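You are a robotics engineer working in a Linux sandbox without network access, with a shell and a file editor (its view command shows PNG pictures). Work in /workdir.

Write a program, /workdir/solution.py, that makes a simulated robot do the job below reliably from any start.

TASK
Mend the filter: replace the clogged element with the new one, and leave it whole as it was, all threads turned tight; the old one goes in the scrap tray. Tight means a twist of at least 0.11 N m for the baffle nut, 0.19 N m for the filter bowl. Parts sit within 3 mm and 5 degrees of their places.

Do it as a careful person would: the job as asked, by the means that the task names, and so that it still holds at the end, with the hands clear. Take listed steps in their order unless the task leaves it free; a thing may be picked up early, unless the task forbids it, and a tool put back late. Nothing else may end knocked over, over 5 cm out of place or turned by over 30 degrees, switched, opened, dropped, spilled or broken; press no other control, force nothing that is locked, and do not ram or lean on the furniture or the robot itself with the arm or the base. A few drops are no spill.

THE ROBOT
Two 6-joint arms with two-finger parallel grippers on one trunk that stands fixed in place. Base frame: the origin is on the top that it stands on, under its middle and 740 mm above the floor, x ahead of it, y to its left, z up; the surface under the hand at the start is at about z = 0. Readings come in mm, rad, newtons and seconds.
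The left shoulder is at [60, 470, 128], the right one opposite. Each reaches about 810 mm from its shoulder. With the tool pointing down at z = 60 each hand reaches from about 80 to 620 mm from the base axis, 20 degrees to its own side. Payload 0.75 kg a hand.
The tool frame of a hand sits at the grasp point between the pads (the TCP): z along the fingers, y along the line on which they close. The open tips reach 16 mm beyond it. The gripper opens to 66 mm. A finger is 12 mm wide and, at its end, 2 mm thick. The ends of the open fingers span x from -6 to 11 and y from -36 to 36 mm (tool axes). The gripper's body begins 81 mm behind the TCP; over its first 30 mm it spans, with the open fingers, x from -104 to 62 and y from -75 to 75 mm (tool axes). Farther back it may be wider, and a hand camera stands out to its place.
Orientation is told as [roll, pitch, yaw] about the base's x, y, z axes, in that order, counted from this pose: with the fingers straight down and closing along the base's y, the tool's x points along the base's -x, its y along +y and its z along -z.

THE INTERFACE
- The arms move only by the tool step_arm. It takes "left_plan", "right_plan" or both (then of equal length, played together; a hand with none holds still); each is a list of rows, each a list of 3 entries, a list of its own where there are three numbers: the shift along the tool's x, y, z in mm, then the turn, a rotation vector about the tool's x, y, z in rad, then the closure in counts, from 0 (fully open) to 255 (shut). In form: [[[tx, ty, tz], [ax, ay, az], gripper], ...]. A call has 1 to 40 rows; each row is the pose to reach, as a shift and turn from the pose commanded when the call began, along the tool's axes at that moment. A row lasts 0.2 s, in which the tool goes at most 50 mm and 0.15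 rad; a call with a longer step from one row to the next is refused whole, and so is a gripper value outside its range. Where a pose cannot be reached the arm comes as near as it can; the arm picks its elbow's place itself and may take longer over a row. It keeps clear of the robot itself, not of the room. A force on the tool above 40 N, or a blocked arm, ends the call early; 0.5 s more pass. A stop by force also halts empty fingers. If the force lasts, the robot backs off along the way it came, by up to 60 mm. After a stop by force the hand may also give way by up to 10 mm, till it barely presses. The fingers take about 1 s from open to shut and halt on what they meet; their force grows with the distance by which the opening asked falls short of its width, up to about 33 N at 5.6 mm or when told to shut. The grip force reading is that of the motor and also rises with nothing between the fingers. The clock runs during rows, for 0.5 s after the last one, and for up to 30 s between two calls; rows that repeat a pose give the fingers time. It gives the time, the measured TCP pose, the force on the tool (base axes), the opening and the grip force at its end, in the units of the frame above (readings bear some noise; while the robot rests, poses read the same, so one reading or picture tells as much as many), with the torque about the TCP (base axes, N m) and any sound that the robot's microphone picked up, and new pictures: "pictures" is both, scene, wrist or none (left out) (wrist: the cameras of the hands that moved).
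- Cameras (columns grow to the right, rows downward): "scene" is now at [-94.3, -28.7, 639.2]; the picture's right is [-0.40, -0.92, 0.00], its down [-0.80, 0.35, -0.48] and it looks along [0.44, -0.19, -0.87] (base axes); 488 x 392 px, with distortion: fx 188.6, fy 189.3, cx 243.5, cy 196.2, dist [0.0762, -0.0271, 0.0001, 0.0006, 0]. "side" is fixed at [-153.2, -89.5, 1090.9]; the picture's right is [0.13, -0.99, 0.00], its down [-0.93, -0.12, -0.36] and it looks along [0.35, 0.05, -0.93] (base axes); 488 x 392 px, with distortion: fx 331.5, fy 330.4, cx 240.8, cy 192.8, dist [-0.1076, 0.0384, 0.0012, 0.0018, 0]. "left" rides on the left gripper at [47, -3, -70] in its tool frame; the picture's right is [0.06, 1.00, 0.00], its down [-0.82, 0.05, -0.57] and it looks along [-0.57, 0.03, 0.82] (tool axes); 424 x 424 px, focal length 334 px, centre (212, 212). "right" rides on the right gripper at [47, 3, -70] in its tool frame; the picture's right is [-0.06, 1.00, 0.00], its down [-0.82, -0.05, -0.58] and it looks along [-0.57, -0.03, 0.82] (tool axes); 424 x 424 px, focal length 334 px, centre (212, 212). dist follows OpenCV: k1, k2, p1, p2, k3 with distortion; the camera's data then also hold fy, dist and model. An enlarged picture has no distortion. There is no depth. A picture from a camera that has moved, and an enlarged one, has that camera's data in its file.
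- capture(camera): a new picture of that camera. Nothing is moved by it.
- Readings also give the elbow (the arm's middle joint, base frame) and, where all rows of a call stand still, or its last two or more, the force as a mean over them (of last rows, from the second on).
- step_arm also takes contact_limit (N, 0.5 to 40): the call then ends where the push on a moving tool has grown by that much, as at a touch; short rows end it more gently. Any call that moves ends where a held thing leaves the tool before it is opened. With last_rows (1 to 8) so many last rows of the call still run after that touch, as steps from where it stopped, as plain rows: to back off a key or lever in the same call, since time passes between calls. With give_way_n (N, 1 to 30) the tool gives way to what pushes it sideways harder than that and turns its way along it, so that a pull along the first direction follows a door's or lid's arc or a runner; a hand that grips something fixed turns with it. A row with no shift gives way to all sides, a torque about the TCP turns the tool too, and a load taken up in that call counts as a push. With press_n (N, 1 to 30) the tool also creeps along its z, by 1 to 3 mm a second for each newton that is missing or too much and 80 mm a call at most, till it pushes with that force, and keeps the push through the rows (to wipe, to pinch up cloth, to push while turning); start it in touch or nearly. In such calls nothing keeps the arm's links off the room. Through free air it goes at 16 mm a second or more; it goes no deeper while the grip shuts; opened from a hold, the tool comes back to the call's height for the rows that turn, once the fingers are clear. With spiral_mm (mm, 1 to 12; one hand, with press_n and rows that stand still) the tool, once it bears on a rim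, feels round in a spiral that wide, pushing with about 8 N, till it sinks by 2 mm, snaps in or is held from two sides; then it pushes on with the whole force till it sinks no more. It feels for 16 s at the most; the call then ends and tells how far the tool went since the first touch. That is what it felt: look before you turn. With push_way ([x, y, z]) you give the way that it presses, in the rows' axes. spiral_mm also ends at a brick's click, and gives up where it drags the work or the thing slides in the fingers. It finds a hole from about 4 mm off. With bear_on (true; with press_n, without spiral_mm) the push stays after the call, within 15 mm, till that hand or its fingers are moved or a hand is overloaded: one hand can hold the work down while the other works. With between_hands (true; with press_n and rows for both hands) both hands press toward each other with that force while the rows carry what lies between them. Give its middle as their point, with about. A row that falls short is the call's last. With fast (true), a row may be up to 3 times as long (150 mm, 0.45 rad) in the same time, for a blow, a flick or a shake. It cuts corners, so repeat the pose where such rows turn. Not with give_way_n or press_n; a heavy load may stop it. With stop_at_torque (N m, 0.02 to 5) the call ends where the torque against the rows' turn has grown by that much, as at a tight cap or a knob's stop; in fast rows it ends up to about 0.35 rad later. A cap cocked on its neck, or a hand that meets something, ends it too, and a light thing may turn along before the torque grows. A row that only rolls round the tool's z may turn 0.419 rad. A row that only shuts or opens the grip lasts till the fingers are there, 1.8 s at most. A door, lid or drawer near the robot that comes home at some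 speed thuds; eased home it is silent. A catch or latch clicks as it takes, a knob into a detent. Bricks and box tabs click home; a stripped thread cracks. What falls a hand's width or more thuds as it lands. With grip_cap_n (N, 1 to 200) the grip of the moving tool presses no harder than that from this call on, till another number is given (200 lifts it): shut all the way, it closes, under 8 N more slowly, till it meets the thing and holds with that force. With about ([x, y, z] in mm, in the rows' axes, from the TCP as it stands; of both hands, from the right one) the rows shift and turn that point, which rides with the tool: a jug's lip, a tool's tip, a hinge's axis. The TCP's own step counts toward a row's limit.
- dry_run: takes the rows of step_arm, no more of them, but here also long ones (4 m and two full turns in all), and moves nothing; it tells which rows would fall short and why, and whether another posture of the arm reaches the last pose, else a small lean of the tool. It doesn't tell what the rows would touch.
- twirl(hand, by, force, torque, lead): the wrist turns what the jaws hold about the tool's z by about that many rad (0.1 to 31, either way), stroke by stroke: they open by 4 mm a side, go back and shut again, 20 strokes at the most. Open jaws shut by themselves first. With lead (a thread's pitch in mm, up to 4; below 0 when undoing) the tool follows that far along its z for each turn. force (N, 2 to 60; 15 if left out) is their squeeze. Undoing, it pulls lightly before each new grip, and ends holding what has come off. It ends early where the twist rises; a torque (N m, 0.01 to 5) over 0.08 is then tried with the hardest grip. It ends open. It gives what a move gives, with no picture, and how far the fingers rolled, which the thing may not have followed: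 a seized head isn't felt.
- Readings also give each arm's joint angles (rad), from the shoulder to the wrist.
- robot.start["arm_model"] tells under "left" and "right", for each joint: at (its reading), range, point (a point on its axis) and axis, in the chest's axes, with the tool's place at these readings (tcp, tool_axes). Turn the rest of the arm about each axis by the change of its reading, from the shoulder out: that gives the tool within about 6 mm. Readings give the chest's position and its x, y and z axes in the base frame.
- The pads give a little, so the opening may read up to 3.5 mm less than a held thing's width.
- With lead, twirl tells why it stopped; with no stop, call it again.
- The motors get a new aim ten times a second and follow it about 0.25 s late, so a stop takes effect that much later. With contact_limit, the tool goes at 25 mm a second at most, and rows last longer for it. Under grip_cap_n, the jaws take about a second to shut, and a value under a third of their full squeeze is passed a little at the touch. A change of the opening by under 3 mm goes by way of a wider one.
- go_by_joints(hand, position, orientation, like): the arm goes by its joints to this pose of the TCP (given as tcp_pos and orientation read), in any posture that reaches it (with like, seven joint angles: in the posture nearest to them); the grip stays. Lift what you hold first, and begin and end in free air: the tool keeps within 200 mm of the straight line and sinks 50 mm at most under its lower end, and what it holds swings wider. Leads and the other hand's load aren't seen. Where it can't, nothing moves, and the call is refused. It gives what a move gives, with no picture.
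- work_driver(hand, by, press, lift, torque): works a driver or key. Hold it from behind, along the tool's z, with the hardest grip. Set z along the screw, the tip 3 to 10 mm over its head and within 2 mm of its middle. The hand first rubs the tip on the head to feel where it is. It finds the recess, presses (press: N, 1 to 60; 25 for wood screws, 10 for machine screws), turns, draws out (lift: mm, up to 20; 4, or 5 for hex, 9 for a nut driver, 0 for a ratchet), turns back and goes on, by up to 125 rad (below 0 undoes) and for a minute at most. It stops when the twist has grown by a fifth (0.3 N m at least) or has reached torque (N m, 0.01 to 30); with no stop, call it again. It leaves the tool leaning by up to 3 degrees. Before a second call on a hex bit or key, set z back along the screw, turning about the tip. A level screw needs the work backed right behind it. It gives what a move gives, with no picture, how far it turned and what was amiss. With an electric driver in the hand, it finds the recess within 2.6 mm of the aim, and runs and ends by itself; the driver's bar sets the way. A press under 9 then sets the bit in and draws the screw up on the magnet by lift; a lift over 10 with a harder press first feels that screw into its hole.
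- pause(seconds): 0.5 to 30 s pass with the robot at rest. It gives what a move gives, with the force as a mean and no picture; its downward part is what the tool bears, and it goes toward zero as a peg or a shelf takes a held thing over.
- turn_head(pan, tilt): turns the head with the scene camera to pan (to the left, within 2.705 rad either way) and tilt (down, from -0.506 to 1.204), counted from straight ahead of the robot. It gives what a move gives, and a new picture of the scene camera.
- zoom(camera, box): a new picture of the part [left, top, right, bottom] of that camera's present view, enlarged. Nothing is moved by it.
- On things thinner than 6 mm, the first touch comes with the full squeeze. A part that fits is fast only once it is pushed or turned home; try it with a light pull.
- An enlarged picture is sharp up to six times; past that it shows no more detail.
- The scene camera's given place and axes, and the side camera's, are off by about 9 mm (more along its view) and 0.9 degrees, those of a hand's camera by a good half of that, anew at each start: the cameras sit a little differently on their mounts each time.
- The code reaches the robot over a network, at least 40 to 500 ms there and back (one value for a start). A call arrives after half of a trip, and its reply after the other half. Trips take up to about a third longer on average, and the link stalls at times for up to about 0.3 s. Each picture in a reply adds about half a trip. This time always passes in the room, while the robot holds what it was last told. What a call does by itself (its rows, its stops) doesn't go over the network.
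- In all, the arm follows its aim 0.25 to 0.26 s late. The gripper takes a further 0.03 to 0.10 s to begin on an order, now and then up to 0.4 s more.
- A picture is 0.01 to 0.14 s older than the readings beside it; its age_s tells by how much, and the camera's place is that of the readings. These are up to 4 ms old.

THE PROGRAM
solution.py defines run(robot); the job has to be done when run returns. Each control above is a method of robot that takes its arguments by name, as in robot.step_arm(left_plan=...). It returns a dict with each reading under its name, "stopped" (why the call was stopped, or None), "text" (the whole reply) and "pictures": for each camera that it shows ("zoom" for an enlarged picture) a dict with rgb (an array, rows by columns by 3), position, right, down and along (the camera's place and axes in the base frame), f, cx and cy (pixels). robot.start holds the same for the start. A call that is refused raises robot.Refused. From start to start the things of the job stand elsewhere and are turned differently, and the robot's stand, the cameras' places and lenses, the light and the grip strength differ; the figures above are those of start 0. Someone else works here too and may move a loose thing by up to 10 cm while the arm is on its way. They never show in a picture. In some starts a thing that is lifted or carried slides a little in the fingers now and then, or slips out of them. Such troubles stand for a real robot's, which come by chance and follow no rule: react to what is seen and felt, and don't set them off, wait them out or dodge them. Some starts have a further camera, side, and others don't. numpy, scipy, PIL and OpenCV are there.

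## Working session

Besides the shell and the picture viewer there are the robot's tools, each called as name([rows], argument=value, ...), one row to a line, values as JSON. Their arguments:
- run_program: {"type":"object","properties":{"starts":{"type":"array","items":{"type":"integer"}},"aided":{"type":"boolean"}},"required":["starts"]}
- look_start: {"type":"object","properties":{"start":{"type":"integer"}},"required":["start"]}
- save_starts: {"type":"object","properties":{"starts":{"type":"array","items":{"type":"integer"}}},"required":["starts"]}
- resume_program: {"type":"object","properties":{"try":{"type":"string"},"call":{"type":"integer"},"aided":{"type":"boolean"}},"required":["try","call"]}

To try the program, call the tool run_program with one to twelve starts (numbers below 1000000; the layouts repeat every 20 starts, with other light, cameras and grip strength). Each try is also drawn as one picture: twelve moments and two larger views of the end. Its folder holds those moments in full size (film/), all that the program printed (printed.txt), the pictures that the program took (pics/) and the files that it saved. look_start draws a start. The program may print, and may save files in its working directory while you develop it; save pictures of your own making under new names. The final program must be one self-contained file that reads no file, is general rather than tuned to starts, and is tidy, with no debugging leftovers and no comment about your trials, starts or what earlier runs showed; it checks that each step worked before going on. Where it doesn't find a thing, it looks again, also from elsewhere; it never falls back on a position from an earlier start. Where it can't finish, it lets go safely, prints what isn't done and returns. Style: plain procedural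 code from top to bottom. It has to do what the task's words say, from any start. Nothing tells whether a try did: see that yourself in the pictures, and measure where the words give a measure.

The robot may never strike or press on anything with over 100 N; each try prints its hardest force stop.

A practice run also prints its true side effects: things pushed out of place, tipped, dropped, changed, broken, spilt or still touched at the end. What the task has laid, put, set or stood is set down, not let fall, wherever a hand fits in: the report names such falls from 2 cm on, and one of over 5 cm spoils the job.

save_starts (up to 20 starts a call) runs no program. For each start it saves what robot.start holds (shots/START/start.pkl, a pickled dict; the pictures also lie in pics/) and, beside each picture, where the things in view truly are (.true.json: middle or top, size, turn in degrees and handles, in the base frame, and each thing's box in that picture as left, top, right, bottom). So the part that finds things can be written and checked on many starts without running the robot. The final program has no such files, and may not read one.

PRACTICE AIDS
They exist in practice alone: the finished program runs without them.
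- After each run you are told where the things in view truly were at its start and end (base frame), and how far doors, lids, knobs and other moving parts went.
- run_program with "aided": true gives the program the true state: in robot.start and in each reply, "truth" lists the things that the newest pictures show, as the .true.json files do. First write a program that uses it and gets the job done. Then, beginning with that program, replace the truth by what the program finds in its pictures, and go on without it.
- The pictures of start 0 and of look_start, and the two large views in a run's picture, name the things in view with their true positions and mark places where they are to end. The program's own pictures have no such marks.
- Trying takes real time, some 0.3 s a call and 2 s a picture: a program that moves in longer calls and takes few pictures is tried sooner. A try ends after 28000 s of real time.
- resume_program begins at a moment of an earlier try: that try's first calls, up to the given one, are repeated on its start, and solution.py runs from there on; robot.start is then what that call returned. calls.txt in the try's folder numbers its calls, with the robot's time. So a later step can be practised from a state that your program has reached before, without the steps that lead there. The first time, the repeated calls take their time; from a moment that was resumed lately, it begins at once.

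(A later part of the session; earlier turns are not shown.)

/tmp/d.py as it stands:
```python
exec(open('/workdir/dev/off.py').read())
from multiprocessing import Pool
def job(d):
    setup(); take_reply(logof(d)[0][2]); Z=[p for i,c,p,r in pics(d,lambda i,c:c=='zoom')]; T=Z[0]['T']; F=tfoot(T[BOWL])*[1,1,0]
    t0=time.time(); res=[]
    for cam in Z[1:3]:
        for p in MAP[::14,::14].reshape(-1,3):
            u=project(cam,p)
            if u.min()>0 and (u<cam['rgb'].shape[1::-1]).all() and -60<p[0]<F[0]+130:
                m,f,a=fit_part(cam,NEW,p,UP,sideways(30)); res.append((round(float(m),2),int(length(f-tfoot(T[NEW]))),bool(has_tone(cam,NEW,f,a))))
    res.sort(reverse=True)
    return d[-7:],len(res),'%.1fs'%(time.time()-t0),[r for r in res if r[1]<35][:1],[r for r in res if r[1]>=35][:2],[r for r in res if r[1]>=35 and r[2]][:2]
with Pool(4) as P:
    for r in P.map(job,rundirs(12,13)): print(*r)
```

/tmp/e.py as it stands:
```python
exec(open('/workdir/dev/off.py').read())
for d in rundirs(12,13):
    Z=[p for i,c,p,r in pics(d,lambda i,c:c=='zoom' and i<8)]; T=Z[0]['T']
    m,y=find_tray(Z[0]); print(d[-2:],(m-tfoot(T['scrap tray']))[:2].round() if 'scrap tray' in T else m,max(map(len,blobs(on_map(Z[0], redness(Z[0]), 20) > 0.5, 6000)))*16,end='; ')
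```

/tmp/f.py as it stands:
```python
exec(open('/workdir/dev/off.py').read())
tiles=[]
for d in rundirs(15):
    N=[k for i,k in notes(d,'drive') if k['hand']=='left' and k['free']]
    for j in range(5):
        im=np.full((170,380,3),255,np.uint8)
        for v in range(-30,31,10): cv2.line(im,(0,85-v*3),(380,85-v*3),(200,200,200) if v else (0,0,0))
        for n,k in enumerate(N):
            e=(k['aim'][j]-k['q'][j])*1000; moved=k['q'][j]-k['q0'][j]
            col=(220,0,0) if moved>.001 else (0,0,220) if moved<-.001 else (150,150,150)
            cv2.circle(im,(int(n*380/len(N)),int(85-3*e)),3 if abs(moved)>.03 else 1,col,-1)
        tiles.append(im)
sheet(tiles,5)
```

```bash
cd /workdir && cat src/c.py src/d.py
```

```text
# ---------------------------------------------------------------- cameras

def camera_axes(cam):
    return np.array([cam['right'], cam['down'], cam['along']]).T


def placed(cam, p, R):
    return dict(cam, position=p, right=R[:, 0], down=R[:, 1], along=R[:, 2])


def project(cam, points):
    """Columns and rows of points in a picture."""
    d = (np.asarray(points, float) - cam['position']) @ camera_axes(cam)
    x, y = (d[..., k] / np.maximum(d[..., 2], 1) for k in (0, 1))
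    if 'dist' in cam:
        r2 = np.minimum(x * x + y * y, 3)
        gain = 1 + cam['dist'][0] * r2 + cam['dist'][1] * r2 * r2
        x, y = x * gain, y * gain
    return np.array([cam['cx'] + cam['f'] * x, cam['cy'] + cam.get('fy', cam['f']) * y])


def in_view(cam, p):
    pixel = project(cam, p)
    return pixel.min() > 7 and (pixel + 7 < cam['rgb'].shape[1::-1]).all()


def plan_view(cam, middle, half, z, scale):
    """The picture laid on the level z: rows run along x, columns along y, scale pixels to the mm."""
    steps = np.arange(-half, half + 1e-6, 1 / scale)
    x, y = np.meshgrid(middle[0] + steps, middle[1] + steps, indexing='ij')
    u, v = project(cam, np.stack([x, y, np.full_like(x, z)], -1)).astype(np.float32)
    return cv2.remap(cam['rgb'], u, v, cv2.INTER_CUBIC).astype(np.float32)


def head_view(p, times):
    """An enlarged picture of the head camera around a place."""
    cam = table['head']
    size = np.array(cam['rgb'].shape[1::-1])
    box = np.round(size / times)
    corner = np.clip(np.round(project(cam, p) - box / 2), 0, size - box)
    return link['robot'].zoom(camera='scene', box=[int(v) for v in (*corner, *(corner + box))])['pictures']['zoom']


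def camera_mount(hand, cal):
    s = SIDE[hand]
    axes = np.array([[-s * 0.0597, 0.9982, 0], [-0.8167, -s * 0.0488, -0.5751], [-0.574, -s * 0.0344, 0.8181]]).T
    return np.array([47.2, s * 2.8, -70.2]) + cal[6:9], turn(cal[9:12]) @ turn(turn_vector(axes))


def hand_camera(hand, picture, q=None, cal=None):
    """A hand camera's picture with the place where the camera truly is."""
    cal = arms[hand]['cal'] if cal is None else cal
    p, R = tool(hand, q, cal)
    offset, axes = camera_mount(hand, cal)
    return placed(picture, p + R @ offset, R @ axes)


def hand_view(hand):
    return hand_camera(hand, link['robot'].capture(camera=hand)['pictures'][hand])


# ---------------------------------------------------------------- calibration on the base plate

def ring_match(image, inner, outer, scale):
    """How much each pixel's surroundings look like a bright ring."""
    half = int(round((outer + 1.8) * scale))
    steps = np.arange(-half, half + 1) / scale
    radius = np.hypot(*np.meshgrid(steps, steps))
    ring = np.clip(outer + 0.5 - radius, 0, 1) * np.clip(radius - inner + 0.5, 0, 1)
    ring = cv2.GaussianBlur(ring.astype(np.float32), (0, 0), 0.8)
    return np.pad(cv2.matchTemplate(image, ring, cv2.TM_CCOEFF_NORMED), half)


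def summit(a, b, c):
    return np.clip((a - c) / (2 * (a - 2 * b + c) - 1e-9), -1, 1)


def find_screws(cam, middle, yaws, slack):
    """The plate's corner screws that a picture shows, as {index: place}."""
    scale, half = 2.5, 2 * (42 + slack // 2)
    match = ring_match(plan_view(cam, middle, half, SCREWS[0, 2], scale)[:, :, 2], 1.6, 4.1, scale)
    near = cv2.dilate(np.clip(match, 0.3, 1), np.ones((7, 7)))
    centre, k = int(half * scale), int(slack * scale)
    best, pattern = 0, None
    for size in np.arange(0.92, 1.09, 0.02):
        for yaw in yaws:
            cells = np.round((SCREWS @ turn(yaw * UP).T)[:, :2] * size * scale).astype(int) + centre
            total = sum(near[i - k:i + k + 1, j - k:j + k + 1] for i, j in cells)
            if total.max() > best:
                best, pattern = total.max(), cells + np.unravel_index(total.argmax(), total.shape) - k
    found = {}
    for n, cell in enumerate(pattern):
        window = match[cell[0] - 5:cell[0] + 6, cell[1] - 5:cell[1] + 6]
        i, j = cell - 5 + np.unravel_index(window.argmax(), window.shape)
        fine = np.array([i + summit(*match[i - 1:i + 2, j]), j + summit(*match[i, j - 1:j + 2])])
        p = np.r_[middle[:2] + (fine - centre) / scale, SCREWS[0, 2]]
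        if match[i, j] > 0.55 and in_view(cam, p):
            found[n] = p
    return found


def find_knob(cam):
    """The middle of the bowl's brass knob in a close picture, if it shows near where it should."""
    red, green, blue = cam['rgb'].astype(np.float32).transpose(2, 0, 1)
    brass = np.uint8((np.minimum(red, 1.3 * green) - blue) / (red + 15) > 0.3)
    brass = cv2.morphologyEx(brass, cv2.MORPH_OPEN, cv2.getStructuringElement(cv2.MORPH_ELLIPSE, (15, 15)))
    middles = cv2.connectedComponentsWithStats(brass)[3][1:]
    off = length(middles - project(cam, table['filter'] + KNOB))
    return middles[off.argmin()] if len(off) and off.min() < 55 else None


def find_fingertips(pictures):
    """The four corners of the fingertips: the fingers are what stays dark in all pictures."""
    brightest = np.max([cv2.GaussianBlur(p['rgb'].max(2), (0, 0), 0.6) for p in pictures], 0).astype(np.float32)
    corners = []
    for inward, left in ((1, 0), (-1, 212)):
        half = cv2.resize(brightest[80:260, left:left + 212], None, fx=4, fy=4, interpolation=cv2.INTER_CUBIC)
        dark = half < (np.percentile(half, 8) + np.percentile(half, 60)) / 2
        _, labels, stats, _ = cv2.connectedComponentsWithStats(np.uint8(dark))
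        v, u = np.nonzero(labels == 1 + np.argmax(stats[1:, cv2.CC_STAT_AREA]))
        for du, dv in ((0.7 * inward, -0.7), (inward, 0.12)):
            along = u * du + v * dv
            tip = along > along.max() - 1.5
            corners.append([u[tip].mean() / 4 - 0.375 + left, v[tip].mean() / 4 - 0.375 + 80])
    return np.array(corners)


def calibration_errors(cal, hand, views, fingertips):
    errors = [cal / CALIBRATION_SPREAD]
    for cam, q, points, pixels in views:
        marks = table['filter'] + points @ turn((table['yaw'] + cal[15]) * UP).T
        blur = np.where(points[:, 2:] > SCREWS[0, 2], 1.0, 0.4)
        errors.append(((project(hand_camera(hand, cam, q, cal), marks).T - pixels) / blur).ravel())
    if fingertips is not None:
        side = reading(hand, 'opening') / 2 + 0.25
        corners = [[x, y, 16] for y in (-side, side) for x in (8.6, -1.3)]
        errors.append((project(placed(views[0][0], *camera_mount(hand, cal)), corners).T - fingertips).ravel() / 0.5)
    return np.concatenate(errors)


def calibrate(hand):
    """Look at the closed filter from nine sides, and fit the arm's joint offsets and its camera's mount."""
    arm, middle, views = arms[hand], table['filter'], []
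    arm['cal'] = np.zeros(16)
    ahead = heading(hand, middle)
    least_lean = np.arcsin(np.clip((reach(hand, middle) - 490) / 350, 0, 0.6))
    for yaw, lean, off, z in ((0, 0, 60, 205), (-1.1, 0, 30, 195), (-2.1, 0, 25, 190), (0, 0, 25, 185),
                              (1.1, 0, 25, 190), (2.1, 0, 25, 190), (1.2, 0.45, 30, 185), (0, 0.5, 60, 175),
                              (0.3, 0, 20, 180)):
        back = turn(flat(ahead - np.pi / 2) * max(lean, least_lean))
        p = middle + 40 * UP + back @ ((z - 40) * UP - off * flat(ahead + yaw))
        (move if views else travel)(hand, at_height(p, z), back @ down(ahead + yaw))
        cam = hand_view(hand)
        screws = find_screws(cam, middle, table['yaw'] + np.arange(-0.2, 0.21, 0.02), 20 if views else 60)
        points, pixels = [SCREWS[k] for k in screws], [project(cam, s) for s in screws.values()]
        knob = find_knob(cam) if views else None
        if knob is not None:
            points, pixels = points + [KNOB], pixels + [knob]
        views.append((cam, arm['q'], np.reshape(points, (-1, 3)), np.reshape(pixels, (-1, 2))))
        fingertips = find_fingertips([view[0] for view in views]) if len(views) > 3 else None
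        for loss in ('soft_l1', 'cauchy'):
            fit = least_squares(calibration_errors, arm['cal'], x_scale=CALIBRATION_SPREAD, loss=loss, f_scale=3,
                                args=(hand, views, fingertips))
            arm['cal'] = fit.x
    print('cal', hand, [len(v[2]) for v in views], round(np.sqrt(np.mean(fit.fun ** 2)), 2), (np.abs(fit.fun) < 3).sum(), (np.abs(fit.fun) > 3).sum(), (arm['cal'] * np.where(CALIBRATION_SPREAD < 1, 1000, 1)).round(1))  # DBG
    link['robot'].note('cal', hand=hand, cal=arm['cal'])  # DBG
    agree = np.abs(fit.fun[len(CALIBRATION_SPREAD):]) < 3
    if agree.sum() < 36 or agree.mean() < 0.8:
        arm['cal'] = np.zeros(16)
        raise Mishap(f'the {hand} camera did not see the base plate well')


# ---------------------------------------------------------------- finding parts by their outlines

def edge_maps(cam):
    """How clear an edge each pixel lies on (0 to 1), for twelve directions of the edge."""
    if 'edges' not in cam:
        image = cv2.GaussianBlur(np.log(cam['rgb'].astype(np.float32) + 30), (0, 0), 1.0)
        du, dv = cv2.Sobel(image, -1, 1, 0) / 8, cv2.Sobel(image, -1, 0, 1) / 8
        maps = []
        for c, s, _ in map(flat, np.arange(12) * np.pi / 12):
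            across = np.maximum(length(dv * c - du * s) - 1.5 * length(du * c + dv * s), 0)
            maps.append(across / (across + 0.04))
        cam['edges'] = np.float32(maps)
    return cam['edges']


def outline(cam, part, foot, axis):
    """Points on the edges of a part that the camera sees, and the direction of the edge at each (0 to 11)."""
    tubes = PARTS[part]['tubes']
    side = unit(np.cross(axis, cam['position'] - foot))
    front = np.cross(side, axis)
    points, tangents = [], []
    for inner, outer, low, high in tubes:
        for radius, z in ((r, z) for r in (inner, outer) if r and inner < outer for z in (low, high)):
            angles = np.linspace(0, 2 * np.pi, int(24 + 2 * radius), endpoint=False)[:, None]
            out = np.cos(angles) * front + np.sin(angles) * side
            points.append(foot + z * axis + radius * out)
            tangents.append(np.cross(axis, out))
        graze = np.arccos(min(1, outer / max((cam['position'] - foot) @ front, 1)))
        seen_length = (high - low) * length(np.cross(axis, unit(cam['position'] - foot)))
        heights = np.linspace(low, high, int(seen_length / 1.2))[:, None]
        for angle in (-graze, graze):
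            points.append(foot + heights * axis + outer * (np.cos(angle) * front + np.sin(angle) * side))
            tangents.append(axis + 0 * heights)
    points, tangents = np.vstack(points), np.vstack(tangents)
    rays = points - foot + np.arange(0, 50, 0.5)[:, None, None] * unit(cam['position'] - points)
    z, r = rays @ axis, np.hypot(rays @ front, rays @ side)
    hidden = np.any([(r > a + 0.05) & (r < b - 0.05) & (z > c - 0.01) & (z < d + 0.01) for a, b, c, d in tubes], (0, 1))
    points, tangents = points[~hidden], tangents[~hidden]
    du, dv = project(cam, points + 0.1 * tangents) - project(cam, points)
    return points, np.round(np.arctan2(dv, du) * 12 / np.pi) % 12


def fit_part(cam, part, foot, axis, freedoms, hopeless=0):
    """Fit a part's outline near a guess; gives the match (0 to 1), the foot and the axis.

    Each freedom is the farthest shift (3 numbers) and turn about the grip (3 numbers) to try either way.
    """
    maps, freedoms = edge_maps(cam), np.array(freedoms, float)
    pixel = length(foot - cam['position']) / cam['f']
    spans = (length(freedoms[:, :3]) + 0.6 * PARTS[part]['height'] * length(freedoms[:, 3:])) / pixel
    freedoms = freedoms / spans[:, None]
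    for stride in (1.5, 0.6, 0.25, 0.1):
        points, directions = outline(cam, part, foot, axis)
        every = 1 + len(points) // 110 if stride > 1 else 1
        points, directions = points[::every], directions[::every]
        counts = np.ceil(spans / stride) if stride > 1 else [4] * len(spans)
        grid = np.meshgrid(*[np.arange(-n, n + 1) * stride for n in counts])
        twists = np.stack(grid, -1).reshape(-1, len(spans)) @ freedoms
        pivot = foot + PARTS[part]['grip'] * axis
        scores = []
        for some in np.array_split(twists, len(twists) // 2000 + 1):
            turns = Rotation.from_rotvec(-some[:, 3:]).as_matrix()
            u, v = project(cam, (points - pivot) @ turns + (pivot + some[:, None, :3]))
            scores.append(map_coordinates(maps, [directions + 0 * u, v, u], order=int(stride < 1), cval=0.2).mean(1))
        scores = np.concatenate(scores)
        best = twists[scores.argmax()]
        axis = turn(best[3:]) @ axis
        foot = pivot + best[:3] - PARTS[part]['grip'] * axis
        if scores.max() < hopeless:
            break
    return scores.max(), foot, axis


def shifts(*vectors):
    return [[*v, 0, 0, 0] for v in vectors]


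def sideways(span):
    return shifts([span, 0, 0], [0, span, 0])


def swivel(span, about=UP):
    return [[0, 0, 0, *(span * about)]]


def balanced(cam):
    """A picture's colours as shares of the table's colour."""
    return (cam['rgb'] + np.float32(5)) / np.percentile(cam['rgb'], 65, (0, 1)).astype(np.float32)


def has_tone(cam, part, foot, axis):
    """Whether the colour at this place is that of the part."""
    (radius, z), warmth, lightness = PARTS[part]['tone']
    side = unit(np.cross(axis, cam['position'] - foot))
    u, v = project(cam, [foot + z * axis + radius * turn(a * axis) @ side for a in np.arange(0, 6.2, 0.4)])
    red, green, blue = [np.median(map_coordinates(c, [v, u], order=1, cval=1)) for c in balanced(cam).transpose(2, 0, 1)]
    link['tone'] = (round(float(np.log(red / blue)), 2), round(float(green), 2))  # DBG
    return warmth[0] < np.log(red / blue) < warmth[1] and lightness[0] < green < lightness[1] and red < 1.7 * green
```

```bash
cd /workdir && cat src/e.py
```

```text
# ---------------------------------------------------------------- the table

def overview():
    for hand in SIDE:
        park(hand)
    return head_view(MAP_MIDDLE, 1.7)


def on_map(cam, image, z):
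    return plan_view(dict(cam, rgb=np.float32(image)), MAP_MIDDLE, MAP_HALF, z, 1 / CELL)


def blobs(mask, least):
    """The places on the map of each patch of a mask that has at least this area."""
    count, labels = cv2.connectedComponents(np.uint8(mask))
    patches = [MAP[labels == n] for n in range(1, count)]
    return [patch for patch in patches if len(patch) * CELL ** 2 >= least]


def find_filter(cam):
    """The filter is a blue block on a plate with four bright screws."""
    red, green, blue = balanced(cam).transpose(2, 0, 1)
    patches = blobs(on_map(cam, (blue > 1.5 * red) & (blue > 0.25), 40) > 0.5, 200)
    for guess in sorted((patch.mean(0) for patch in patches), key=length)[:8]:
        screws = find_screws(head_view(guess, 6), guess, np.arange(-np.pi / 2, np.pi / 2, 0.025), 44)
        if len(screws) >= 3:
            seen, drawn = (np.array(p) @ [1, 1j, 0] for p in (list(screws.values()), SCREWS[list(screws)]))
            scale, middle = np.polyfit(drawn, seen, 1)
            print('plate', len(screws), abs(scale), np.angle(scale), middle, np.abs(middle + scale * drawn - seen).max())  # DBG
            if abs(abs(scale) - 1) < 0.06 and np.abs(middle + scale * drawn - seen).max() < 2:
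                return np.array([middle.real, middle.imag, 0.0]), np.angle(scale)
    raise Mishap('the filter is not in view')


def redness(cam):
    red, green, blue = np.float32(cam['rgb']).transpose(2, 0, 1)
    return (red > 1.55 * green + 5) & (green < 1.4 * blue) & (red > 35)


def find_tray(cam):
    """The middle of the red tray, and the direction of its long side."""
    patches = blobs(on_map(cam, redness(cam), 20) > 0.5, 6000)
    if not patches:
        raise Mishap('the scrap tray is not in view')
    middle, size, degrees = cv2.minAreaRect(np.float32(max(patches, key=len)[:, :2]))
    return at_height(middle, 0), np.radians(degrees + 90 * (size[0] < size[1]))


def box(middle, yaw, size):
    corners = np.array([[a, b, c] for a in (-1, 1) for b in (-1, 1) for c in (0, 1)]) * size
    return at_height(middle, 0) + corners @ turn(yaw * UP).T


def column(bottom, top, radius):
    return np.array([end + radius * flat(a) for end in (bottom, top) for a in np.arange(0, 6.2, 0.52)])


def known_bodies(but=None):
    """The corners of all that is known to stand on the table."""
    base = np.mean([arm['cal'][12:15] for arm in arms.values()], 0)
    bodies = [box(table['filter'], table['yaw'], size) for size in FILTER_BOXES]
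    tray = box(*table['tray'], TRAY_BOX)
    bodies += [tray[::2] + TRAY_FLOOR * UP, tray[:4], tray[4:], tray[[0, 1, 4, 5]], tray[[2, 3, 6, 7]]]
    bodies += [column(base + bottom, base + top, radius) for bottom, top, radius in TRUNK]
    for part, pose in table['parts'].items():
        if pose and part != but:
            bodies.append(column(pose[0], pose[0] + PARTS[part]['height'] * pose[1], PARTS[part]['radius']))
    return bodies


def paint(image, points, value):
    cv2.fillConvexPoly(image, cv2.convexHull(np.int32(np.round(points))), value)


def map_cells(points):
    return (points - MAP[0, 0])[:, 1::-1] / CELL


def map_table():
    """Look over the table for the tray and for all else that is not bare top."""
    cam = overview()
    table['tray'] = find_tray(cam)
    known, clutter = np.zeros(cam['rgb'].shape[:2], np.uint8), np.zeros(MAP.shape[:2], np.uint8)
    for body in known_bodies():
        paint(known, project(cam, body).T, 1)
    marks = (edge_maps(cam).max(0) > 0.45) & (cv2.dilate(known, np.ones((11, 11))) == 0)
    marks = on_map(cam, cv2.morphologyEx(np.uint8(marks), cv2.MORPH_CLOSE, np.ones((7, 7))), 0) > 0.3
    table['seen'] = (on_map(cam, np.ones(known.shape), 0) > 0.9) & (np.abs(MAP[..., 0] - 230) < 290)
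    for patch in blobs(marks & table['seen'], 250):
        paint(clutter, map_cells(patch), 1)
    table['clutter'] = 3 * CELL * distance_transform_edt(clutter)
    link['robot'].note('map', clutter=table['clutter'], tray=table['tray'])  # DBG


def survey():
    for hand in SIDE:
        park(hand)
    table['head'] = link['robot'].turn_head(pan=0.0, tilt=1.1)['pictures']['scene']
    table['filter'], table['yaw'] = find_filter(overview())
    link['robot'].note('filter', F=table['filter'], yaw=table['yaw'])  # DBG
    table['parts'] = {part: (at_height(table['filter'], PARTS[part]['home']), UP) for part in (BOWL, NUT, OLD)}
    table['parts'][NEW], table['misses'] = None, []


def floor_at(p):
    """The height of the plate, the tray's floor or the table under a place."""
    floors = (table['filter'], table['yaw'], FILTER_BOXES[0], PLATE_TOP), (*table['tray'], TRAY_BOX, TRAY_FLOOR)
    for middle, yaw, size, z in floors:
        if (np.abs((p - middle) @ turn(yaw * UP))[:2] < size[:2]).all():
            return z
    return 0


def resting_ways(part, fallen):
    """The foot's height, the axis and the further freedoms of each way in which a part may stand or lie."""
    if not fallen:
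        return [(0, UP, [])]
    return [(z, np.cos(tilt) * UP + np.sin(tilt) * flat(a), swivel(0.26) if tilt < 3 else [])
            for tilt, z in PARTS[part]['fallen'] for a in np.arange(0, 6.2 if tilt < 3 else 0.1, np.pi / 6)]


def examine(cam, part, foot, axis, freedoms):
    """A list with the match, foot and axis of the part, if it shows near a guess. Old misses count against it."""
    least = PARTS[part]['match']
    match, foot, axis = fit_part(cam, part, foot, axis, freedoms, least + 0.07)
    match -= 0.1 * sum(name == part and length(foot - place) < 20 for name, place in table['misses'])
    return [(match, foot, axis)] if match > least + 0.09 and has_tone(cam, part, foot, axis) else []


def scan(cam, part, area, fallen):
    """The matches of a part in a picture, for one piece after another of an area of the map."""
    half = PARTS[part]['height'] / 2
    edges = np.argwhere(edge_maps(cam).max(0) > 0.4)[:, ::-1]
    for p in MAP[::14, ::14][area[::14, ::14]]:
        near = length(edges - project(cam, p + 15 * UP)) < 45 * cam['f'] / length(p - cam['position'])
        if not in_view(cam, p) or near.sum() < 30:
            continue
        finds = []
        for floor in {floor_at(p + 35 * flat(a)) for a in range(6)}:
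            for z, axis, freedoms in resting_ways(part, fallen):
                for find in examine(cam, part, at_height(p - half * axis, floor + z), axis, sideways(30) + freedoms):
                    middle = at_height(find[1] + half * find[2], 0)
                    if floor_at(middle) == floor and length(middle - table['filter']) > 40:
                        finds.append(find)
        yield finds


def around(area, margin):
    return cv2.dilate(np.uint8(area), np.ones((2 * margin // CELL + 1,) * 2)) > 0


def changes():
    """The area of the map that looks different from how it did at first."""
    cam = link['robot'].capture(camera='scene')['pictures']['scene']
    change = np.log((balanced(cam) + 0.2) / (balanced(table['head']) + 0.2))
    change = cv2.blur(np.abs(cv2.blur(change, (2, 2))).max(2), (3, 3))
    link['robot'].note('change', change=change)  # DBG
    return around(on_map(cam, change, 14) > 0.1, 28)


def sightings(part):
    """Lists of a part's matches, the likeliest places first: by the head camera, then by the hand cameras."""
    middle, changed, strange = table['filter'], changes(), around(table['clutter'] > 0, 28) | ~table['seen']
    reachable = (np.minimum(reach('left', MAP), reach('right', MAP)) > 130) & (length(MAP - MAP_MIDDLE) < 540)
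    bare, views = table['seen'] & (table['clutter'] < 130), {}
    for area, fallen in ((bare | changed, False), (changed & strange, True), (changed & ~strange, True)):
        for tile in sorted(((x, y, 0) for x in (-40, 200, 440, 680) for y in range(-480, 481, 240)), key=lambda p: length(p - middle)):
            wanted = area & reachable & (np.abs(MAP - tile + 1).max(-1) < 120)
            if wanted[::14, ::14].any():
                if tile not in views:
                    views[tile] = head_view(tile, 3.5)
                yield from scan(views[tile], part, wanted, fallen)
        if not fallen:
            seated = at_height(middle, PARTS[part]['start'])
            yield examine(head_view(middle, 4), part, seated, UP, sideways(5) + shifts(7 * UP))
    for hand, yaw in ((hand, yaw) for hand in SIDE for yaw in (0.9, -0.9)):
        ahead, out = heading(hand, middle), min(reach(hand, middle) - 60, 460)
        travel(hand, at_height(shoulder(hand), 240) + out * flat(ahead), down(ahead + yaw))
        cam = hand_view(hand)
        yield from scan(cam, part, bare & (length(MAP - middle) < 200), False)
        yield from scan(cam, part, length(MAP - middle - [70, 0, 0]) < 60, True)


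def search(part):
    """Find a part, standing or fallen."""
    map_table()
    finds = []
    for more in sightings(part):
        finds = sorted(finds + more, key=lambda find: -find[0])
        if finds and finds[0][0] > PARTS[part]['match'] + SURE:
            break
    if not finds:
        raise Mishap(f'the {part} is not in view')
    table['parts'][part] = finds[0][1:]
    print('found', part, ['%.2f' % f[0] for f in finds[:3]], err(part, *table['parts'][part]))  # DBG


def heights(but):
    """How high things stand at each place of the map."""
    top = table['clutter'].copy()
    if table['parts'][but]:
        top[(length(MAP - at_height(table['parts'][but][0], 0)) < 45) & (top < 70)] = 0
    for body in sorted(known_bodies(but), key=lambda corners: corners[:, 2].max()):
        paint(top, map_cells(body), body[:, 2].max())
    return top


def free_spot(hand, part):
    """A place on the bare table, near the filter, with room for the hand."""
    room = CELL * distance_transform_edt(heights(part) == 0)
    cost = np.maximum(105 - room, 0) + 0.1 * length(MAP - table['filter'])
    cost += 1000 * ((np.abs(reach(hand, MAP) - 375) > 125) | (CELL * distance_transform_edt(table['seen']) < 45))
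    return MAP[np.unravel_index(cost.argmin(), cost.shape)]


# ---------------------------------------------------------------- choosing how to hold the hand

def free_space(part):
    """The distance to the nearest thing other than this part, in cells over the map."""
    return CELL * distance_transform_edt(np.arange(0.5, 300, CELL) > heights(part)[..., None])


def hand_balls(opening):
    """The hand as balls: x, y, z in the tool's axes, radius, and the room that each should have."""
    fingers = [(3, s * (opening / 2 + r - 3), z, r, 10) for s in (-1, 1)
               for z, r in ((11, 5), (0, 6), (-14, 8), (-32, 11), (-56, 15))]
    rail = [(0, y, -98, 20, 25) for y in (-58, -30, 0, 30, 58)]
    body = [(52, 0, -78, 16, 25), (-45, 0, -105, 25, 25), (-82, 0, -112, 29, 25), (0, 0, -150, 40, 25)]
    return np.array(fingers + rail + body)


def pose_cost(space, hand, p, R, opening):
    """0 for a pose with room and within easy reach, about 1 where the hand would graze something, more beyond."""
    q = joints_for(hand, p, R)
    balls = hand_balls(opening)
    wrist = p - HAND_LENGTH * R[:, 2]
    middles = np.vstack([p + balls[:, :3] @ R.T, wrist - np.outer([0, 50, 100, 150], flat(q[0]))])
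    radii, wanted = np.vstack([balls[:, 3:], [(35, 25)] * 4]).T
    room = map_coordinates(space, ((middles - MAP[0, 0]) / CELL).T, order=1, mode='nearest')
    room = np.minimum(room, middles[:, 2] + 5) - radii
    crowding = max(0, (1 - room / wanted).max())
    stretch = max(0, length(wrist - arms[hand]['cal'][12:15] - shoulder(hand)) - 580) / 25
    return crowding ** 2 + stretch ** 2 + 10 * (not 0.25 < q[4] < 2.15 or abs(q[5]) > 2.9 or q[2] > 2.9)


def visit_cost(space, hand, p, R, part):
    """The cost of holding a part at a pose, coming and going included."""
    way = [p + share * max(150 - p[2], 30) * d for share in (0, 0.3, 1) for d in (UP, -R[:, 2])]
    return max(pose_cost(space, hand, w, R, PARTS[part]['width'] + 16) for w in way)


def best_yaw(space, hand, p, lean, part):
    """The cost and the yaw of the best way to hold a part with the TCP at a place."""
    ahead = heading(hand, p)
    return min((visit_cost(space, hand, p, down(ahead + off, lean), part) + 0.03 * abs(off), ahead + off)
               for off in np.arange(-2.4, 2.41, 0.3))


def grasp_pose(part, foot, axis, yaw, lean):
    """The tool pose for taking a part that stands, that stands on its head, or that lies."""
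    shape = PARTS[part]
    if axis[2] > 0.7:
        return foot + shape['grip'] * axis, down(yaw, lean)
    if axis[2] > -0.7:
        yaw += (np.arctan2(axis[1], axis[0]) - yaw + np.pi / 2) % np.pi - np.pi / 2
        foot = foot + min(0.65 * shape['height'], shape['grip']) * axis
    R = down(yaw, lean)
    return foot - R @ [3.6, 0, 25 - shape['width'] / 2], R


def choose_grasp(part, target):
    """The hand, yaw and lean for taking a part, such that it can be stood up again or set on the target."""
    (foot, axis), space, options = table['parts'][part], free_space(part), []
    above = PARTS[part]['grip'] * UP
    for hand in SIDE:
        if axis[2] > 0.7:
            for lean in (0, 0.2, 0.4, 0.6, -0.2):
                cost, yaw = best_yaw(space, hand, foot + above, lean, part)
                if target is not None:
                    cost += best_yaw(space, hand, target + above, lean, part)[0] + reach(hand, target) / 5000
                options.append((cost + 0.4 * abs(lean), hand, yaw, lean))
            continue
        for yaw in [np.arctan2(-axis[1], -axis[0])] if axis[2] > -0.7 else np.arange(0, 6.2, 0.52):
            for lean in (0.7, 0.55, 0.4, -0.4, -0.55) + (0.01, -0.01) * (part == OLD):
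                facing = yaw + np.pi * (lean < 0)
                cost = visit_cost(space, hand, *grasp_pose(part, foot, axis, facing, lean), part)
                options.append((cost + 0.5 * (abs(lean) if part == OLD else 0.7 - abs(lean)), hand, facing, lean))
    print('grasp', part, ['%.2f %s %.1f %.1f' % (c, h, y - heading(h, table['parts'][part][0]), l) for c, h, y, l in sorted(options)[:2]])  # DBG
    return min(options)[1:]


def stroke_yaws(hand, part):
    """The two yaws between which the hand has most room to turn a part on the filter."""
    space, ahead = free_space(part), heading(hand, table['filter'])
    p = at_height(table['filter'], PARTS[part]['home'] + PARTS[part]['grip'])
    options = []
    for middle in ahead + np.array([-1.2, 0, 1.2]):
        costs = [pose_cost(space, hand, p, down(middle + off), WIDE_OPEN) for off in np.linspace(-1.4, 1.4, 9)]
        options.append((np.mean(costs) + 0.02 * np.cos(middle), middle))
    return min(options)[1] + np.array([-STROKE, STROKE]) / 2
```

```bash
cd /workdir && cat src/f.py; cat dev/dbg.py dev/drop.py dev/off.py tools/mk.sh
```

```text
# ---------------------------------------------------------------- handling parts

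def holder(part):
    return next((hand for hand in SIDE if arms[hand]['part'] == part), None)


def on_filter(part):
    return table['parts'][part] is not None and table['parts'][part][0][2] > 40


def in_tray(part):
    pose = table['parts'][part]
    return pose is not None and floor_at(pose[0] + PARTS[part]['height'] / 2 * pose[1]) == TRAY_FLOOR


def turning_hand():
    return min(SIDE, key=lambda hand: reach(hand, table['filter']) - 0.05 * reach(hand, table['tray'][0]))


def look_at(hand, part, freedoms):
    """See where a part is now, near the place where it was. Gives its foot and axis."""
    foot, axis = table['parts'][part]
    match, *pose = fit_part(hand_view(hand), part, foot, axis, freedoms + swivel(0.15) * int(abs(axis[2]) < 0.7))
    print('see', part, '%.2f' % match, pose[0], err(part, *pose))  # DBG
    table['parts'][part] = pose
    if match < PARTS[part]['match']:
        table['parts'][part] = None
        table['misses'].append((part, foot))
        raise Mishap(f'the {part} is no longer at {foot.round()}')
    return pose


def height_on_filter(hand, part):
    """The height of a part's foot on the filter, as the open hand around it sees it."""
    shape = PARTS[part]
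    table['parts'][part] = (at_height(table['filter'], (shape['home'] + shape['rim']) / 2), UP)
    return look_at(hand, part, shifts(0.5 * tool(hand)[1][:, 0], 2 * tool(hand)[1][:, 1], 9 * UP))[0][2]


def note_load(hand, part, foot, axis):
    """Remember how a part lies in the fingers."""
    p, R = tool(hand)
    arms[hand].update(part=part, foot=R.T @ (foot - p) * [1, 0, 1], axis=unit(R.T @ axis * [1, 0, 1]))
    table['parts'][part] = None


def look_at_load(hand):
    """See how the held part lies now, for it may have slid. Tells whether it could be made out."""
    arm, cam, (p, R) = arms[hand], hand_view(hand), tool(hand)
    part, before, seen = arm['part'], (p + R @ arm['foot'], R @ arm['axis']), False
    least = PARTS[part]['match']
    for slide, swing in ((6, 0.12), (8 + PARTS[part]['height'] / 4, 0.45)):
        freedoms = shifts(0.6 * slide * R[:, 0], slide * R[:, 2]) + swivel(swing, R[:, 1])
        match, foot, axis = fit_part(cam, part, *before, freedoms)
        print('load', '%.2f' % match, R.T @ (foot - p), 'tilt %.1f' % np.degrees((R.T @ axis)[0]), err(part, foot, axis))  # DBG
        if match > least:
            note_load(hand, part, foot, axis)
            seen, least = True, match + 0.04
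        if match > PARTS[part]['match'] + SURE:
            break
    return seen


def load_foot(hand):
    p, R = tool(hand)
    return p + R @ arms[hand]['foot']


def load_lean(hand):
    """The lean that holds the load upright, or as nearly as the table allows. Scrap may stay on its side."""
    arm = arms[hand]
    lean = np.arctan2(-arm['axis'][0], -arm['axis'][2])
    return 0 if arm['part'] == OLD and abs(lean) > 1 else np.clip(lean, -MOST_LEAN, MOST_LEAN)


def carrying(hand, place, yaw):
    """The tool pose at which the held part would rest on a place."""
    arm, R = arms[hand], down(yaw, load_lean(hand))
    axis = R @ arm['axis']
    lowest = min(z * axis[2] - outer * length(axis[:2]) for _, outer, *ends in PARTS[arm['part']]['tubes'] for z in ends)
    return place - R @ arm['foot'] - lowest * UP, R


def let_go(hand):
    arm = arms[hand]
    table['parts'][arm['part']] = (load_foot(hand), tool(hand)[1] @ arm['axis'])
    arm['part'] = None
    ease(hand)
    jaws(hand, reading(hand, 'opening') + 17)


def pick_up(part, target):
    """Take a loose part, looking at it again at each stage of the way. Gives the hand that holds it."""
    shape, pose = PARTS[part], table['parts'][part]
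    hand, yaw, lean = choose_grasp(part, target)
    width = 2 * shape['radius'] if pose[1][2] < -0.2 else shape['width']
    p, R = grasp_pose(part, *pose, yaw, lean)
    travel(hand, p - R[:, 2] * (safe_height(hand) - p[2]), R)
    jaws(hand, width + 16)
    for span, back in ((28, max(shape['height'] - shape['grip'], 0) + 30), (7, 0)):
        pose = look_at(hand, part, sideways(span))
        p, R = grasp_pose(part, *pose, yaw, lean)
        go(hand, p - back * R[:, 2], R, 12, within=2.5 if back else 1.5)
    pose = look_at(hand, part, sideways(4))
    jaws(hand, 0)
    if not shape['width'] - 5 < reading(hand, 'opening') < 2 * shape['radius'] + 2:
        jaws(hand, width + 16)
        raise Mishap(f'the fingers missed the {part}')
    note_load(hand, part, *pose)
    return hand


def set_down(hand, place):
    """Carry the held part to a place, lower it until it bears, and let go."""
    part = arms[hand]['part']
    p = at_height(place, carrying(hand, place, 0)[0][2])
    yaw = best_yaw(free_space(part), hand, p, load_lean(hand), part)[1]
    travel(hand, *carrying(hand, place, yaw))
    for z, step in ((30, 15), (5, 8)):
        look_at_load(hand)
        go(hand, *carrying(hand, place + z * UP, yaw), step, within=3)
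    touch_down(hand)
    show(hand, 'down', part)  # DBG
    let_go(hand)
    foot, axis = table['parts'][part]
    tilt, z = min([(0, 0)] + PARTS[part]['fallen'], key=lambda way: abs(way[0] - np.arccos(axis[2])))
    table['parts'][part] = (at_height(foot, place[2] + z), np.cos(tilt) * UP + np.sin(tilt) * unit(at_height(axis, 0)))
    rise(hand)
    look_at(hand, part, sideways(20))


def seat(hand, yaw):
    """Lower the held part onto the filter until it has dropped over the stud, spigot or neck, and let go."""
    part, middle = arms[hand]['part'], table['filter']
    shape = PARTS[part]
    travel(hand, *carrying(hand, middle, yaw))
    if not look_at_load(hand):
        set_down(hand, free_spot(hand, part))
        raise Mishap(f'the {part} hangs badly in the fingers')
    for z in np.arange(120, shape['rim'] + 8, -18):
        go(hand, *carrying(hand, at_height(middle, z), yaw), 6, within=2)
    for tries in range(14):
        aim = middle + 0.75 * np.sqrt(max(tries - 1, 0)) * flat(2.4 * tries)
        look_at_load(hand)
        go(hand, *carrying(hand, at_height(aim, shape['rim'] + 3), yaw), 5, within=1.5)
        centre(hand, arms[hand]['foot'], aim)
        touch_down(hand)
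        seen, foot = look_at_load(hand), load_foot(hand)
        show(hand, 'seat %d foot %s' % (tries, foot - middle), part)  # DBG
        if seen and foot[2] < (shape['start'] + shape['rim']) / 2 - 0.5 and length((foot - middle)[:2]) < 4:
            return let_go(hand)
        move(hand, *carrying(hand, at_height(foot, max(foot[2], shape['rim']) + 5), yaw), 5, free=False)
    raise Mishap(f'the {part} did not drop onto its seat')


# ---------------------------------------------------------------- threads

def reach_round(hand, part, yaw):
    """Bring the open hand down round a part on the filter, unless it is there."""
    p = at_height(table['filter'], PARTS[part]['start'] + PARTS[part]['grip'] + 3)
    if length(tool(hand)[0] - p) > 12 or tool(hand)[1][2, 2] > -0.98:
        travel(hand, p, down(yaw))
        jaws(hand, PARTS[part]['width'] + 15)
        go(hand, p + 25 * UP, down(yaw), 10, within=2)
        go(hand, p, down(yaw), 10, within=2)


def grip_on_filter(hand, part, z, yaw):
    """Take a fresh, centred grip on a threaded part whose foot is at height z."""
    shape = PARTS[part]
    for higher in (0, 2, 4):
        jaws(hand, shape['width'] + 15)
        restate_aim(hand)
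        go(hand, at_height(table['filter'], z + shape['grip'] + higher), down(yaw), 10)
        jaws(hand, 0)
        if -5 < reading(hand, 'opening') - shape['width'] < 2:
            return
        print('regrip', reading(hand, 'opening'))  # DBG
    jaws(hand, shape['width'] + 15)
    raise Mishap(f'the fingers missed the {part}')


def unscrew(part):
    """Turn a part loose, stroke by stroke, until a light pull lifts it. Gives the hand that holds it."""
    hand, shape = turning_hand(), PARTS[part]
    first, last = stroke_yaws(hand, part)
    reach_round(hand, part, first)
    z = np.clip(height_on_filter(hand, part), shape['home'], shape['start'])
    gain = shape['pitch'] * STROKE / (2 * np.pi)
    for _ in range(int(2.5 * (shape['start'] - shape['home']) / gain)):
        grip_on_filter(hand, part, z, first)
        z = min(z + gain, shape['start'])
        move(hand, at_height(table['filter'], z + shape['grip']), down(last), free=False)
        p, R = tool(hand)
        move(hand, p + 7 * UP, R, free=False)
        link['robot'].note('pull', part=part, dz=tool(hand)[0][2] - p[2], f=reading(hand, 'contact_force')[2])  # DBG
        if tool(hand)[0][2] > p[2] + 2.5 and reading(hand, 'contact_force')[2] > -9:
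            show(hand, 'free after %d by %.1f' % (_ + 1, tool(hand)[0][2] - p[2]), part)  # DBG
            note_load(hand, part, tool(hand)[0] - shape['grip'] * UP, UP)
            return hand
        move(hand, p, R, free=False)
    jaws(hand, WIDE_OPEN)
    raise Mishap(f'the {part} does not come loose')


def tighten(hand, part):
    """Roll on in small steps; tells whether the twist rose well past what is asked."""
    tight, twists = PARTS[part]['tight'], []
    while len(twists) < 20 and max(twists, default=0) < 2 * tight + 0.05:
        nudge(hand, 5, 0.035)
        twists.append(reading(hand, 'ft_torque')[2])
    print('tighten', twists)  # DBG
    return max(twists) > 1.2 * tight + 0.06


def screw_on(part):
    """Turn a seated part down, stroke by stroke, until it is tight."""
    hand, shape, turned = turning_hand(), PARTS[part], 0
    last, first = stroke_yaws(hand, part)
    lead = shape['pitch'] / (2 * np.pi)
    thread = (shape['start'] - shape['home']) / lead
    reach_round(hand, part, first)
    while turned < 1.6 * thread:
        grip_on_filter(hand, part, max(shape['start'] - turned * lead, shape['home']), first)
        roll = arms[hand]['q'][5]
        z = max(shape['start'] - (turned + STROKE) * lead, shape['home']) - (turned < 5)
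        stopped = move(hand, at_height(table['filter'], z + shape['grip']), down(last), free=False,
                       stop_at_torque=0.06 + shape['tight'] / 2)
        turned += max(arms[hand]['q'][5] - roll, 0.5)
        if stopped: show(hand, 'screw %.1f' % turned, part)  # DBG
        if stopped or turned > thread + STROKE:
            grip_on_filter(hand, part, max(shape['start'] - turned * lead, shape['home']), first)
            if tighten(hand, part):
                dbg_breakaway(hand, part, first)  # DBG
                return jaws(hand, shape['width'] + 15)
    jaws(hand, shape['width'] + 15)
    raise Mishap(f'the {part} does not turn tight')


# ---------------------------------------------------------------- the job

def take(part, target=None):
    """Get a part into a hand from wherever it is, standing it up first if it has fallen. Gives that hand."""
    for _ in range(4):
        if holder(part):
            return holder(part)
        if table['parts'][part] is None:
            search(part)
        if on_filter(part) and 'pitch' in PARTS[part]:
            return unscrew(part)
        if table['parts'][part][1][2] > 0.7 or part == OLD:
            return pick_up(part, target)
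        hand = pick_up(part, None)
        set_down(hand, free_spot(hand, part))
    raise Mishap(f'the {part} will not stand up')


def lay_aside(part):
    hand = take(part)
    set_down(hand, free_spot(hand, part))


def over_tray(hand, place):
    """Whether the hand camera sees the red tray all round a place, where the fingers do not hide it."""
    cam = hand_view(hand)
    u, v = project(cam, [place + r * flat(a) for r in (20, 32) for a in np.arange(0, 6.2, 0.2)])
    red = map_coordinates(np.uint8(redness(cam)), [v, u], order=0) > 0
    light = map_coordinates(cam['rgb'].min(2), [v, u], order=0) > 0.7 * np.percentile(cam['rgb'].min(2), 90)
    print('tray', red.mean(), (light & ~red).mean())  # DBG
    return red.mean() > 0.15 and (light & ~red).mean() < 0.08


def scrap(part):
    if not holder(part) and table['parts'][part] is None:
        search(part)
    if in_tray(part):
        return
    place = at_height(table['tray'][0], TRAY_FLOOR)
    hand = take(part, place)
    cost, yaw = best_yaw(free_space(part), hand, at_height(place, 30), load_lean(hand), part)
    if cost > 3:
        set_down(hand, free_spot(hand, part))
        raise Mishap(f'the {hand} hand cannot reach into the scrap tray')
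    travel(hand, *carrying(hand, place, yaw))
    if not over_tray(hand, place):
        map_table()
        place = at_height(table['tray'][0], TRAY_FLOOR)
    set_down(hand, place)


def install(part):
    shape = PARTS[part]
    hand = take(part, at_height(table['filter'], shape['start']))
    p = at_height(table['filter'], shape['start'] + shape['grip'])
    seat(hand, best_yaw(free_space(part), hand, p, load_lean(hand), part)[1])
    if 'pitch' in shape:
        hand = turning_hand()
        screw_on(part)
    if height_on_filter(hand, part) > shape['home'] + 2.5:
        raise Mishap(f'the {part} does not sit right down')
    rise(hand)


def attempt(step, *arguments):
    """Do a step, trying again after a mishap unless it keeps coming back. Tells whether it got done."""
    mishaps = []
    while len(mishaps) < 9 and max(map(mishaps.count, mishaps), default=0) < 3:
        try:
            print('==', step.__name__, arguments, link['reply']['t'])  # DBG
            dbg_state(step.__name__, arguments)  # DBG
            step(*arguments)
            return True
        except (Mishap, link['robot'].Refused) as mishap:
            print(f'Mishap: {mishap}.')
            mishaps.append(str(mishap))
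    return False


def withdraw(hand):
    """Set down what the hand still holds, and take it out of the way."""
    if arms[hand]['part']:
        set_down(hand, free_spot(hand, arms[hand]['part']))
    park(hand)


def run(robot):
    connect(robot)
    steps = [('find the filter', survey), ('calibrate the right arm', calibrate, 'right'),
             ('calibrate the left arm', calibrate, 'left'), ('find the tray', map_table),
             ('take the bowl off', lay_aside, BOWL), ('take the nut off', lay_aside, NUT),
             ('put the clogged element in the tray', scrap, OLD), ('fit the new element', install, NEW),
             ('screw the nut on', install, NUT), ('screw the bowl on', install, BOWL)]
    steps = dbg_resume(steps)  # DBG
    undone = [name for name, *_ in steps]
    for name, step, *arguments in steps:
        if attempt(step, *arguments):
            undone.remove(name)
        elif step is not scrap or on_filter(OLD) or holder(OLD):
            break
    for hand in SIDE:
        attempt(withdraw, hand)
    print(f"Not done: {', '.join(undone)}." if undone else 'The filter is mended.')
RESUME = None
def dbg_reply(r):
    extra = [l[:150] for l in r['text'].split('\n') if not l.startswith(('left_', 'right_', 't:', 'chest', 'head pan', 'left joints', 'right joints', 'stops so far'))]
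    if extra and 'torque grew' not in extra[0]: print('   >>', extra)
def truth(r=None):
    out = {}
    for name, kw, d in link['robot'].log:
        out.update({t['name']: t for t in d.get('truth', []) if 'centre' in t})
        if 'F0' not in link and BOWL in out: link['F0'] = np.array(out[BOWL]['centre']) * [1, 1, 0]
    return out
def tr(name):
    t = truth().get(name)
    return (t['centre'][:2], t['yaw'], t['tilt'], t['foot_top_z'][0]) if t else ''
def err(part, foot, axis):
    t = truth().get(part)
    return 'err %s tilt %d' % ((foot + axis * PARTS[part]['height'] / 2 - table['filter'] + link['F0'] - t['centre']).round(1), t['tilt']) if t else ''
def show(h, tag='', name=None):
    r = link['reply']; p, R = tool(h)
    print(tag, 'p', (p - table['filter']).round(1), 'Fz', r[h + '_contact_force'][2], 'Tz', r[h + '_ft_torque'][2], 'op', r[h + '_opening'], r[h + '_grasp_force'], tr(name) if tag.startswith('seat') else '')
def dbg_state(name, arguments):
    import copy; link['step'] = name
    truth(); link['robot'].note('state', step=(name, arguments), arms=copy.deepcopy(arms), table=copy.deepcopy({k: v for k, v in table.items()}), F0=link.get('F0'))
def dbg_resume(steps):
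    if not RESUME: return steps
    import pickle, zlib, base64
    st = pickle.loads(zlib.decompress(base64.b64decode(RESUME))); arms.update(st['arms']); table.update(st['table'])
    if st['F0'] is not None: link['F0'] = st['F0']
    while (steps[0][1].__name__, tuple(steps[0][2:])) != st['step']: steps.pop(0)
    return steps
BREAKAWAY = False
def dbg_breakaway(hand, part, first):
    if not BREAKAWAY: return
    y0 = tr(part)
    grip_on_filter(hand, part, PARTS[part]['home'], first - 1)
    tw = []
    for k in range(8): nudge(hand, 5, -0.012); tw.append((reading(hand, 'ft_torque')[2], tr(part)[1]))
    for k in range(7): nudge(hand, 5, -0.1); tw.append((reading(hand, 'ft_torque')[2], tr(part)[1]))
    print('breakaway', y0[1], tw)
    nudge(hand, 5, 0.35); tighten(hand, part)
_move = move; _drop = {}
def move(hand, p, R, *a, **k):
    part = arms[hand]['part']
    if 'rng' not in _drop:
        _drop['rng'] = rng = np.random.default_rng(int(abs(link['robot'].start['right_tcp_pos'][0]) * 10) + SEED)
        _drop['todo'] = [('lay_aside', BOWL), ('lay_aside', NUT), ('scrap', OLD), ('install', NEW), ('install', NUT), ('install', BOWL)]
        _drop['todo'] = [_drop['todo'][i] for i in rng.choice(6, NDROP, replace=False)]
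    at, axes = tool(hand); key = (link.get('step'), part)
    if key in _drop['todo'] and length(p - at) > 50 and (_drop['rng'].random() < 0.3 or length((p - at)[:2]) > 50):
        _drop['todo'].remove(key); s = _drop['rng'].uniform(0.2, 0.9)
        _move(hand, at + s * (p - at), axes, *a, **k)
        arms[hand]['part'] = None; jaws(hand, 60); print('DROP', part, tool(hand)[0] - table['filter']); jaws(hand, 0); link['robot'].pause(seconds=2); print('DROP ->', tr(part)); arms[hand]['part'] = part
        play(hand, [arms[hand]['aim']])
    return _move(hand, p, R, *a, **k)
import pickle,glob,json,sys,os,time
for f in sorted(glob.glob('/workdir/src/*.py')): exec(compile(''.join(l if '# DBG' not in l else '\n' for l in open(f)),f,'exec'))
np.set_printoptions(precision=2,suppress=True,linewidth=170)
def rundir(n): return n if isinstance(n,str) else glob.glob('/workdir/runs/%03d_*'%n)[0] if isinstance(n,int) else glob.glob('/workdir/runs/%03d_start%d'%n)[0]
def rundirs(*ns): return [d for n in ns for d in sorted(glob.glob('/workdir/runs/%03d_*'%n),key=lambda d:int(d.split('start')[1].split('_')[0]))]
def logof(n): return pickle.load(open(rundir(n)+'/log.pkl','rb'))
class Lazy(dict):
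    pass
def pics(n,only=None):
    L=logof(n); out=[]; files={}
    for f in sorted(glob.glob(rundir(n)+'/pics/*.png'),key=lambda f:int(f.split('/')[-1].split('_')[0])): files.setdefault(f.split('_')[-1][:-4],[]).append(f)
    last=None;T={}
    for i,(name,kw,r) in enumerate(L):
        if 'left_tcp_pos' in r: last=r
        T=dict(T,**{t['name']:t for t in r.get('truth',[]) if 'centre' in t})
        for c,p in r['pictures'].items():
            p=dict(p); f=files[c].pop(0); p['file']=f; p['kw']=kw; p['T']=T
            if only is None or only(i,c): p['rgb']=cv2.imread(f)[:,:,::-1].copy(); out.append((i,c,p,last))
    return out
def notes(n,tag): return [(i,kw) for i,(_,_,r) in enumerate(logof(n)) for t,kw in r.get('notes',[]) if t==tag]
def setup(n=None):
    for h in SIDE: arms[h]=dict(cal=np.zeros(16),views=[],load=None,lead=FRICTION_LEAD.copy(),grip=0)
    if n is not None:
        st=logof(n)[0][2]; take_reply(st)
        for h in SIDE:
            c=st['pictures'][h]; p,R=tool(h); arms[h]['mount']=(R.T@(c['position']-p),turn(turn_vector(R.T@camera_axes(c))))
        for i,k in notes(n,'cal'): arms[k.get('hand',k.get('h'))]['cal']=k['cal']
def sheet(tiles,cols,out='/tmp/m.png'):
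    h=max(t.shape[0] for t in tiles);w=max(t.shape[1] for t in tiles)
    M=np.zeros((h*((len(tiles)+cols-1)//cols),w*cols,3),np.uint8)
    for k,t in enumerate(tiles):
        t=np.clip(t,0,255).astype(np.uint8); t=t if t.ndim==3 else t[...,None]
        M[k//cols*h:k//cols*h+t.shape[0],k%cols*w:k%cols*w+t.shape[1]]=t
    cv2.imwrite(out,M[:,:,::-1])
def label(im,s): im=np.ascontiguousarray(np.clip(im,0,255).astype(np.uint8)); cv2.putText(im,str(s),(2,12),0,0.42,(255,255,0),1); return im
def draw(cam,part,foot,axis,s='',size=200,g=0.7):
    pts,_=outline(cam,part,foot,axis); uv=project(cam,pts).T; c=(uv.max(0)+uv.min(0))/2; w=np.ptp(uv,axis=0).max()*1.35; k=size/w
    M=np.array([[k,0,size/2-k*c[0]],[0,k,size/2-k*c[1]]]); im=cv2.warpAffine((255*(cam['rgb']/255.)**g).astype(np.uint8),M,(size,size),flags=cv2.INTER_CUBIC)
    for p in np.round(uv*k+M[:,2]).astype(int): im[p[1],p[0]]=(0,255,0)
    return label(im,s)
def tfoot(t): return np.array([*t['centre'][:2],t['foot_top_z'][0]],float)
def camat(d,i):
    setup()
    for _,k in notes(d,'cal'): arms[k['hand']]['cal']=k['cal']
    (j,c,p,r),=pics(d,lambda j,c:j==i); take_reply(r); k=notes(d,'filter')[0][1]; table['filter'],table['yaw']=k['F'],k['yaw']
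    return hand_camera(c,p)
#!/bin/bash
cd /workdir; cat "$@" dev/log.py > solution.py; python3 -m py_compile solution.py
```

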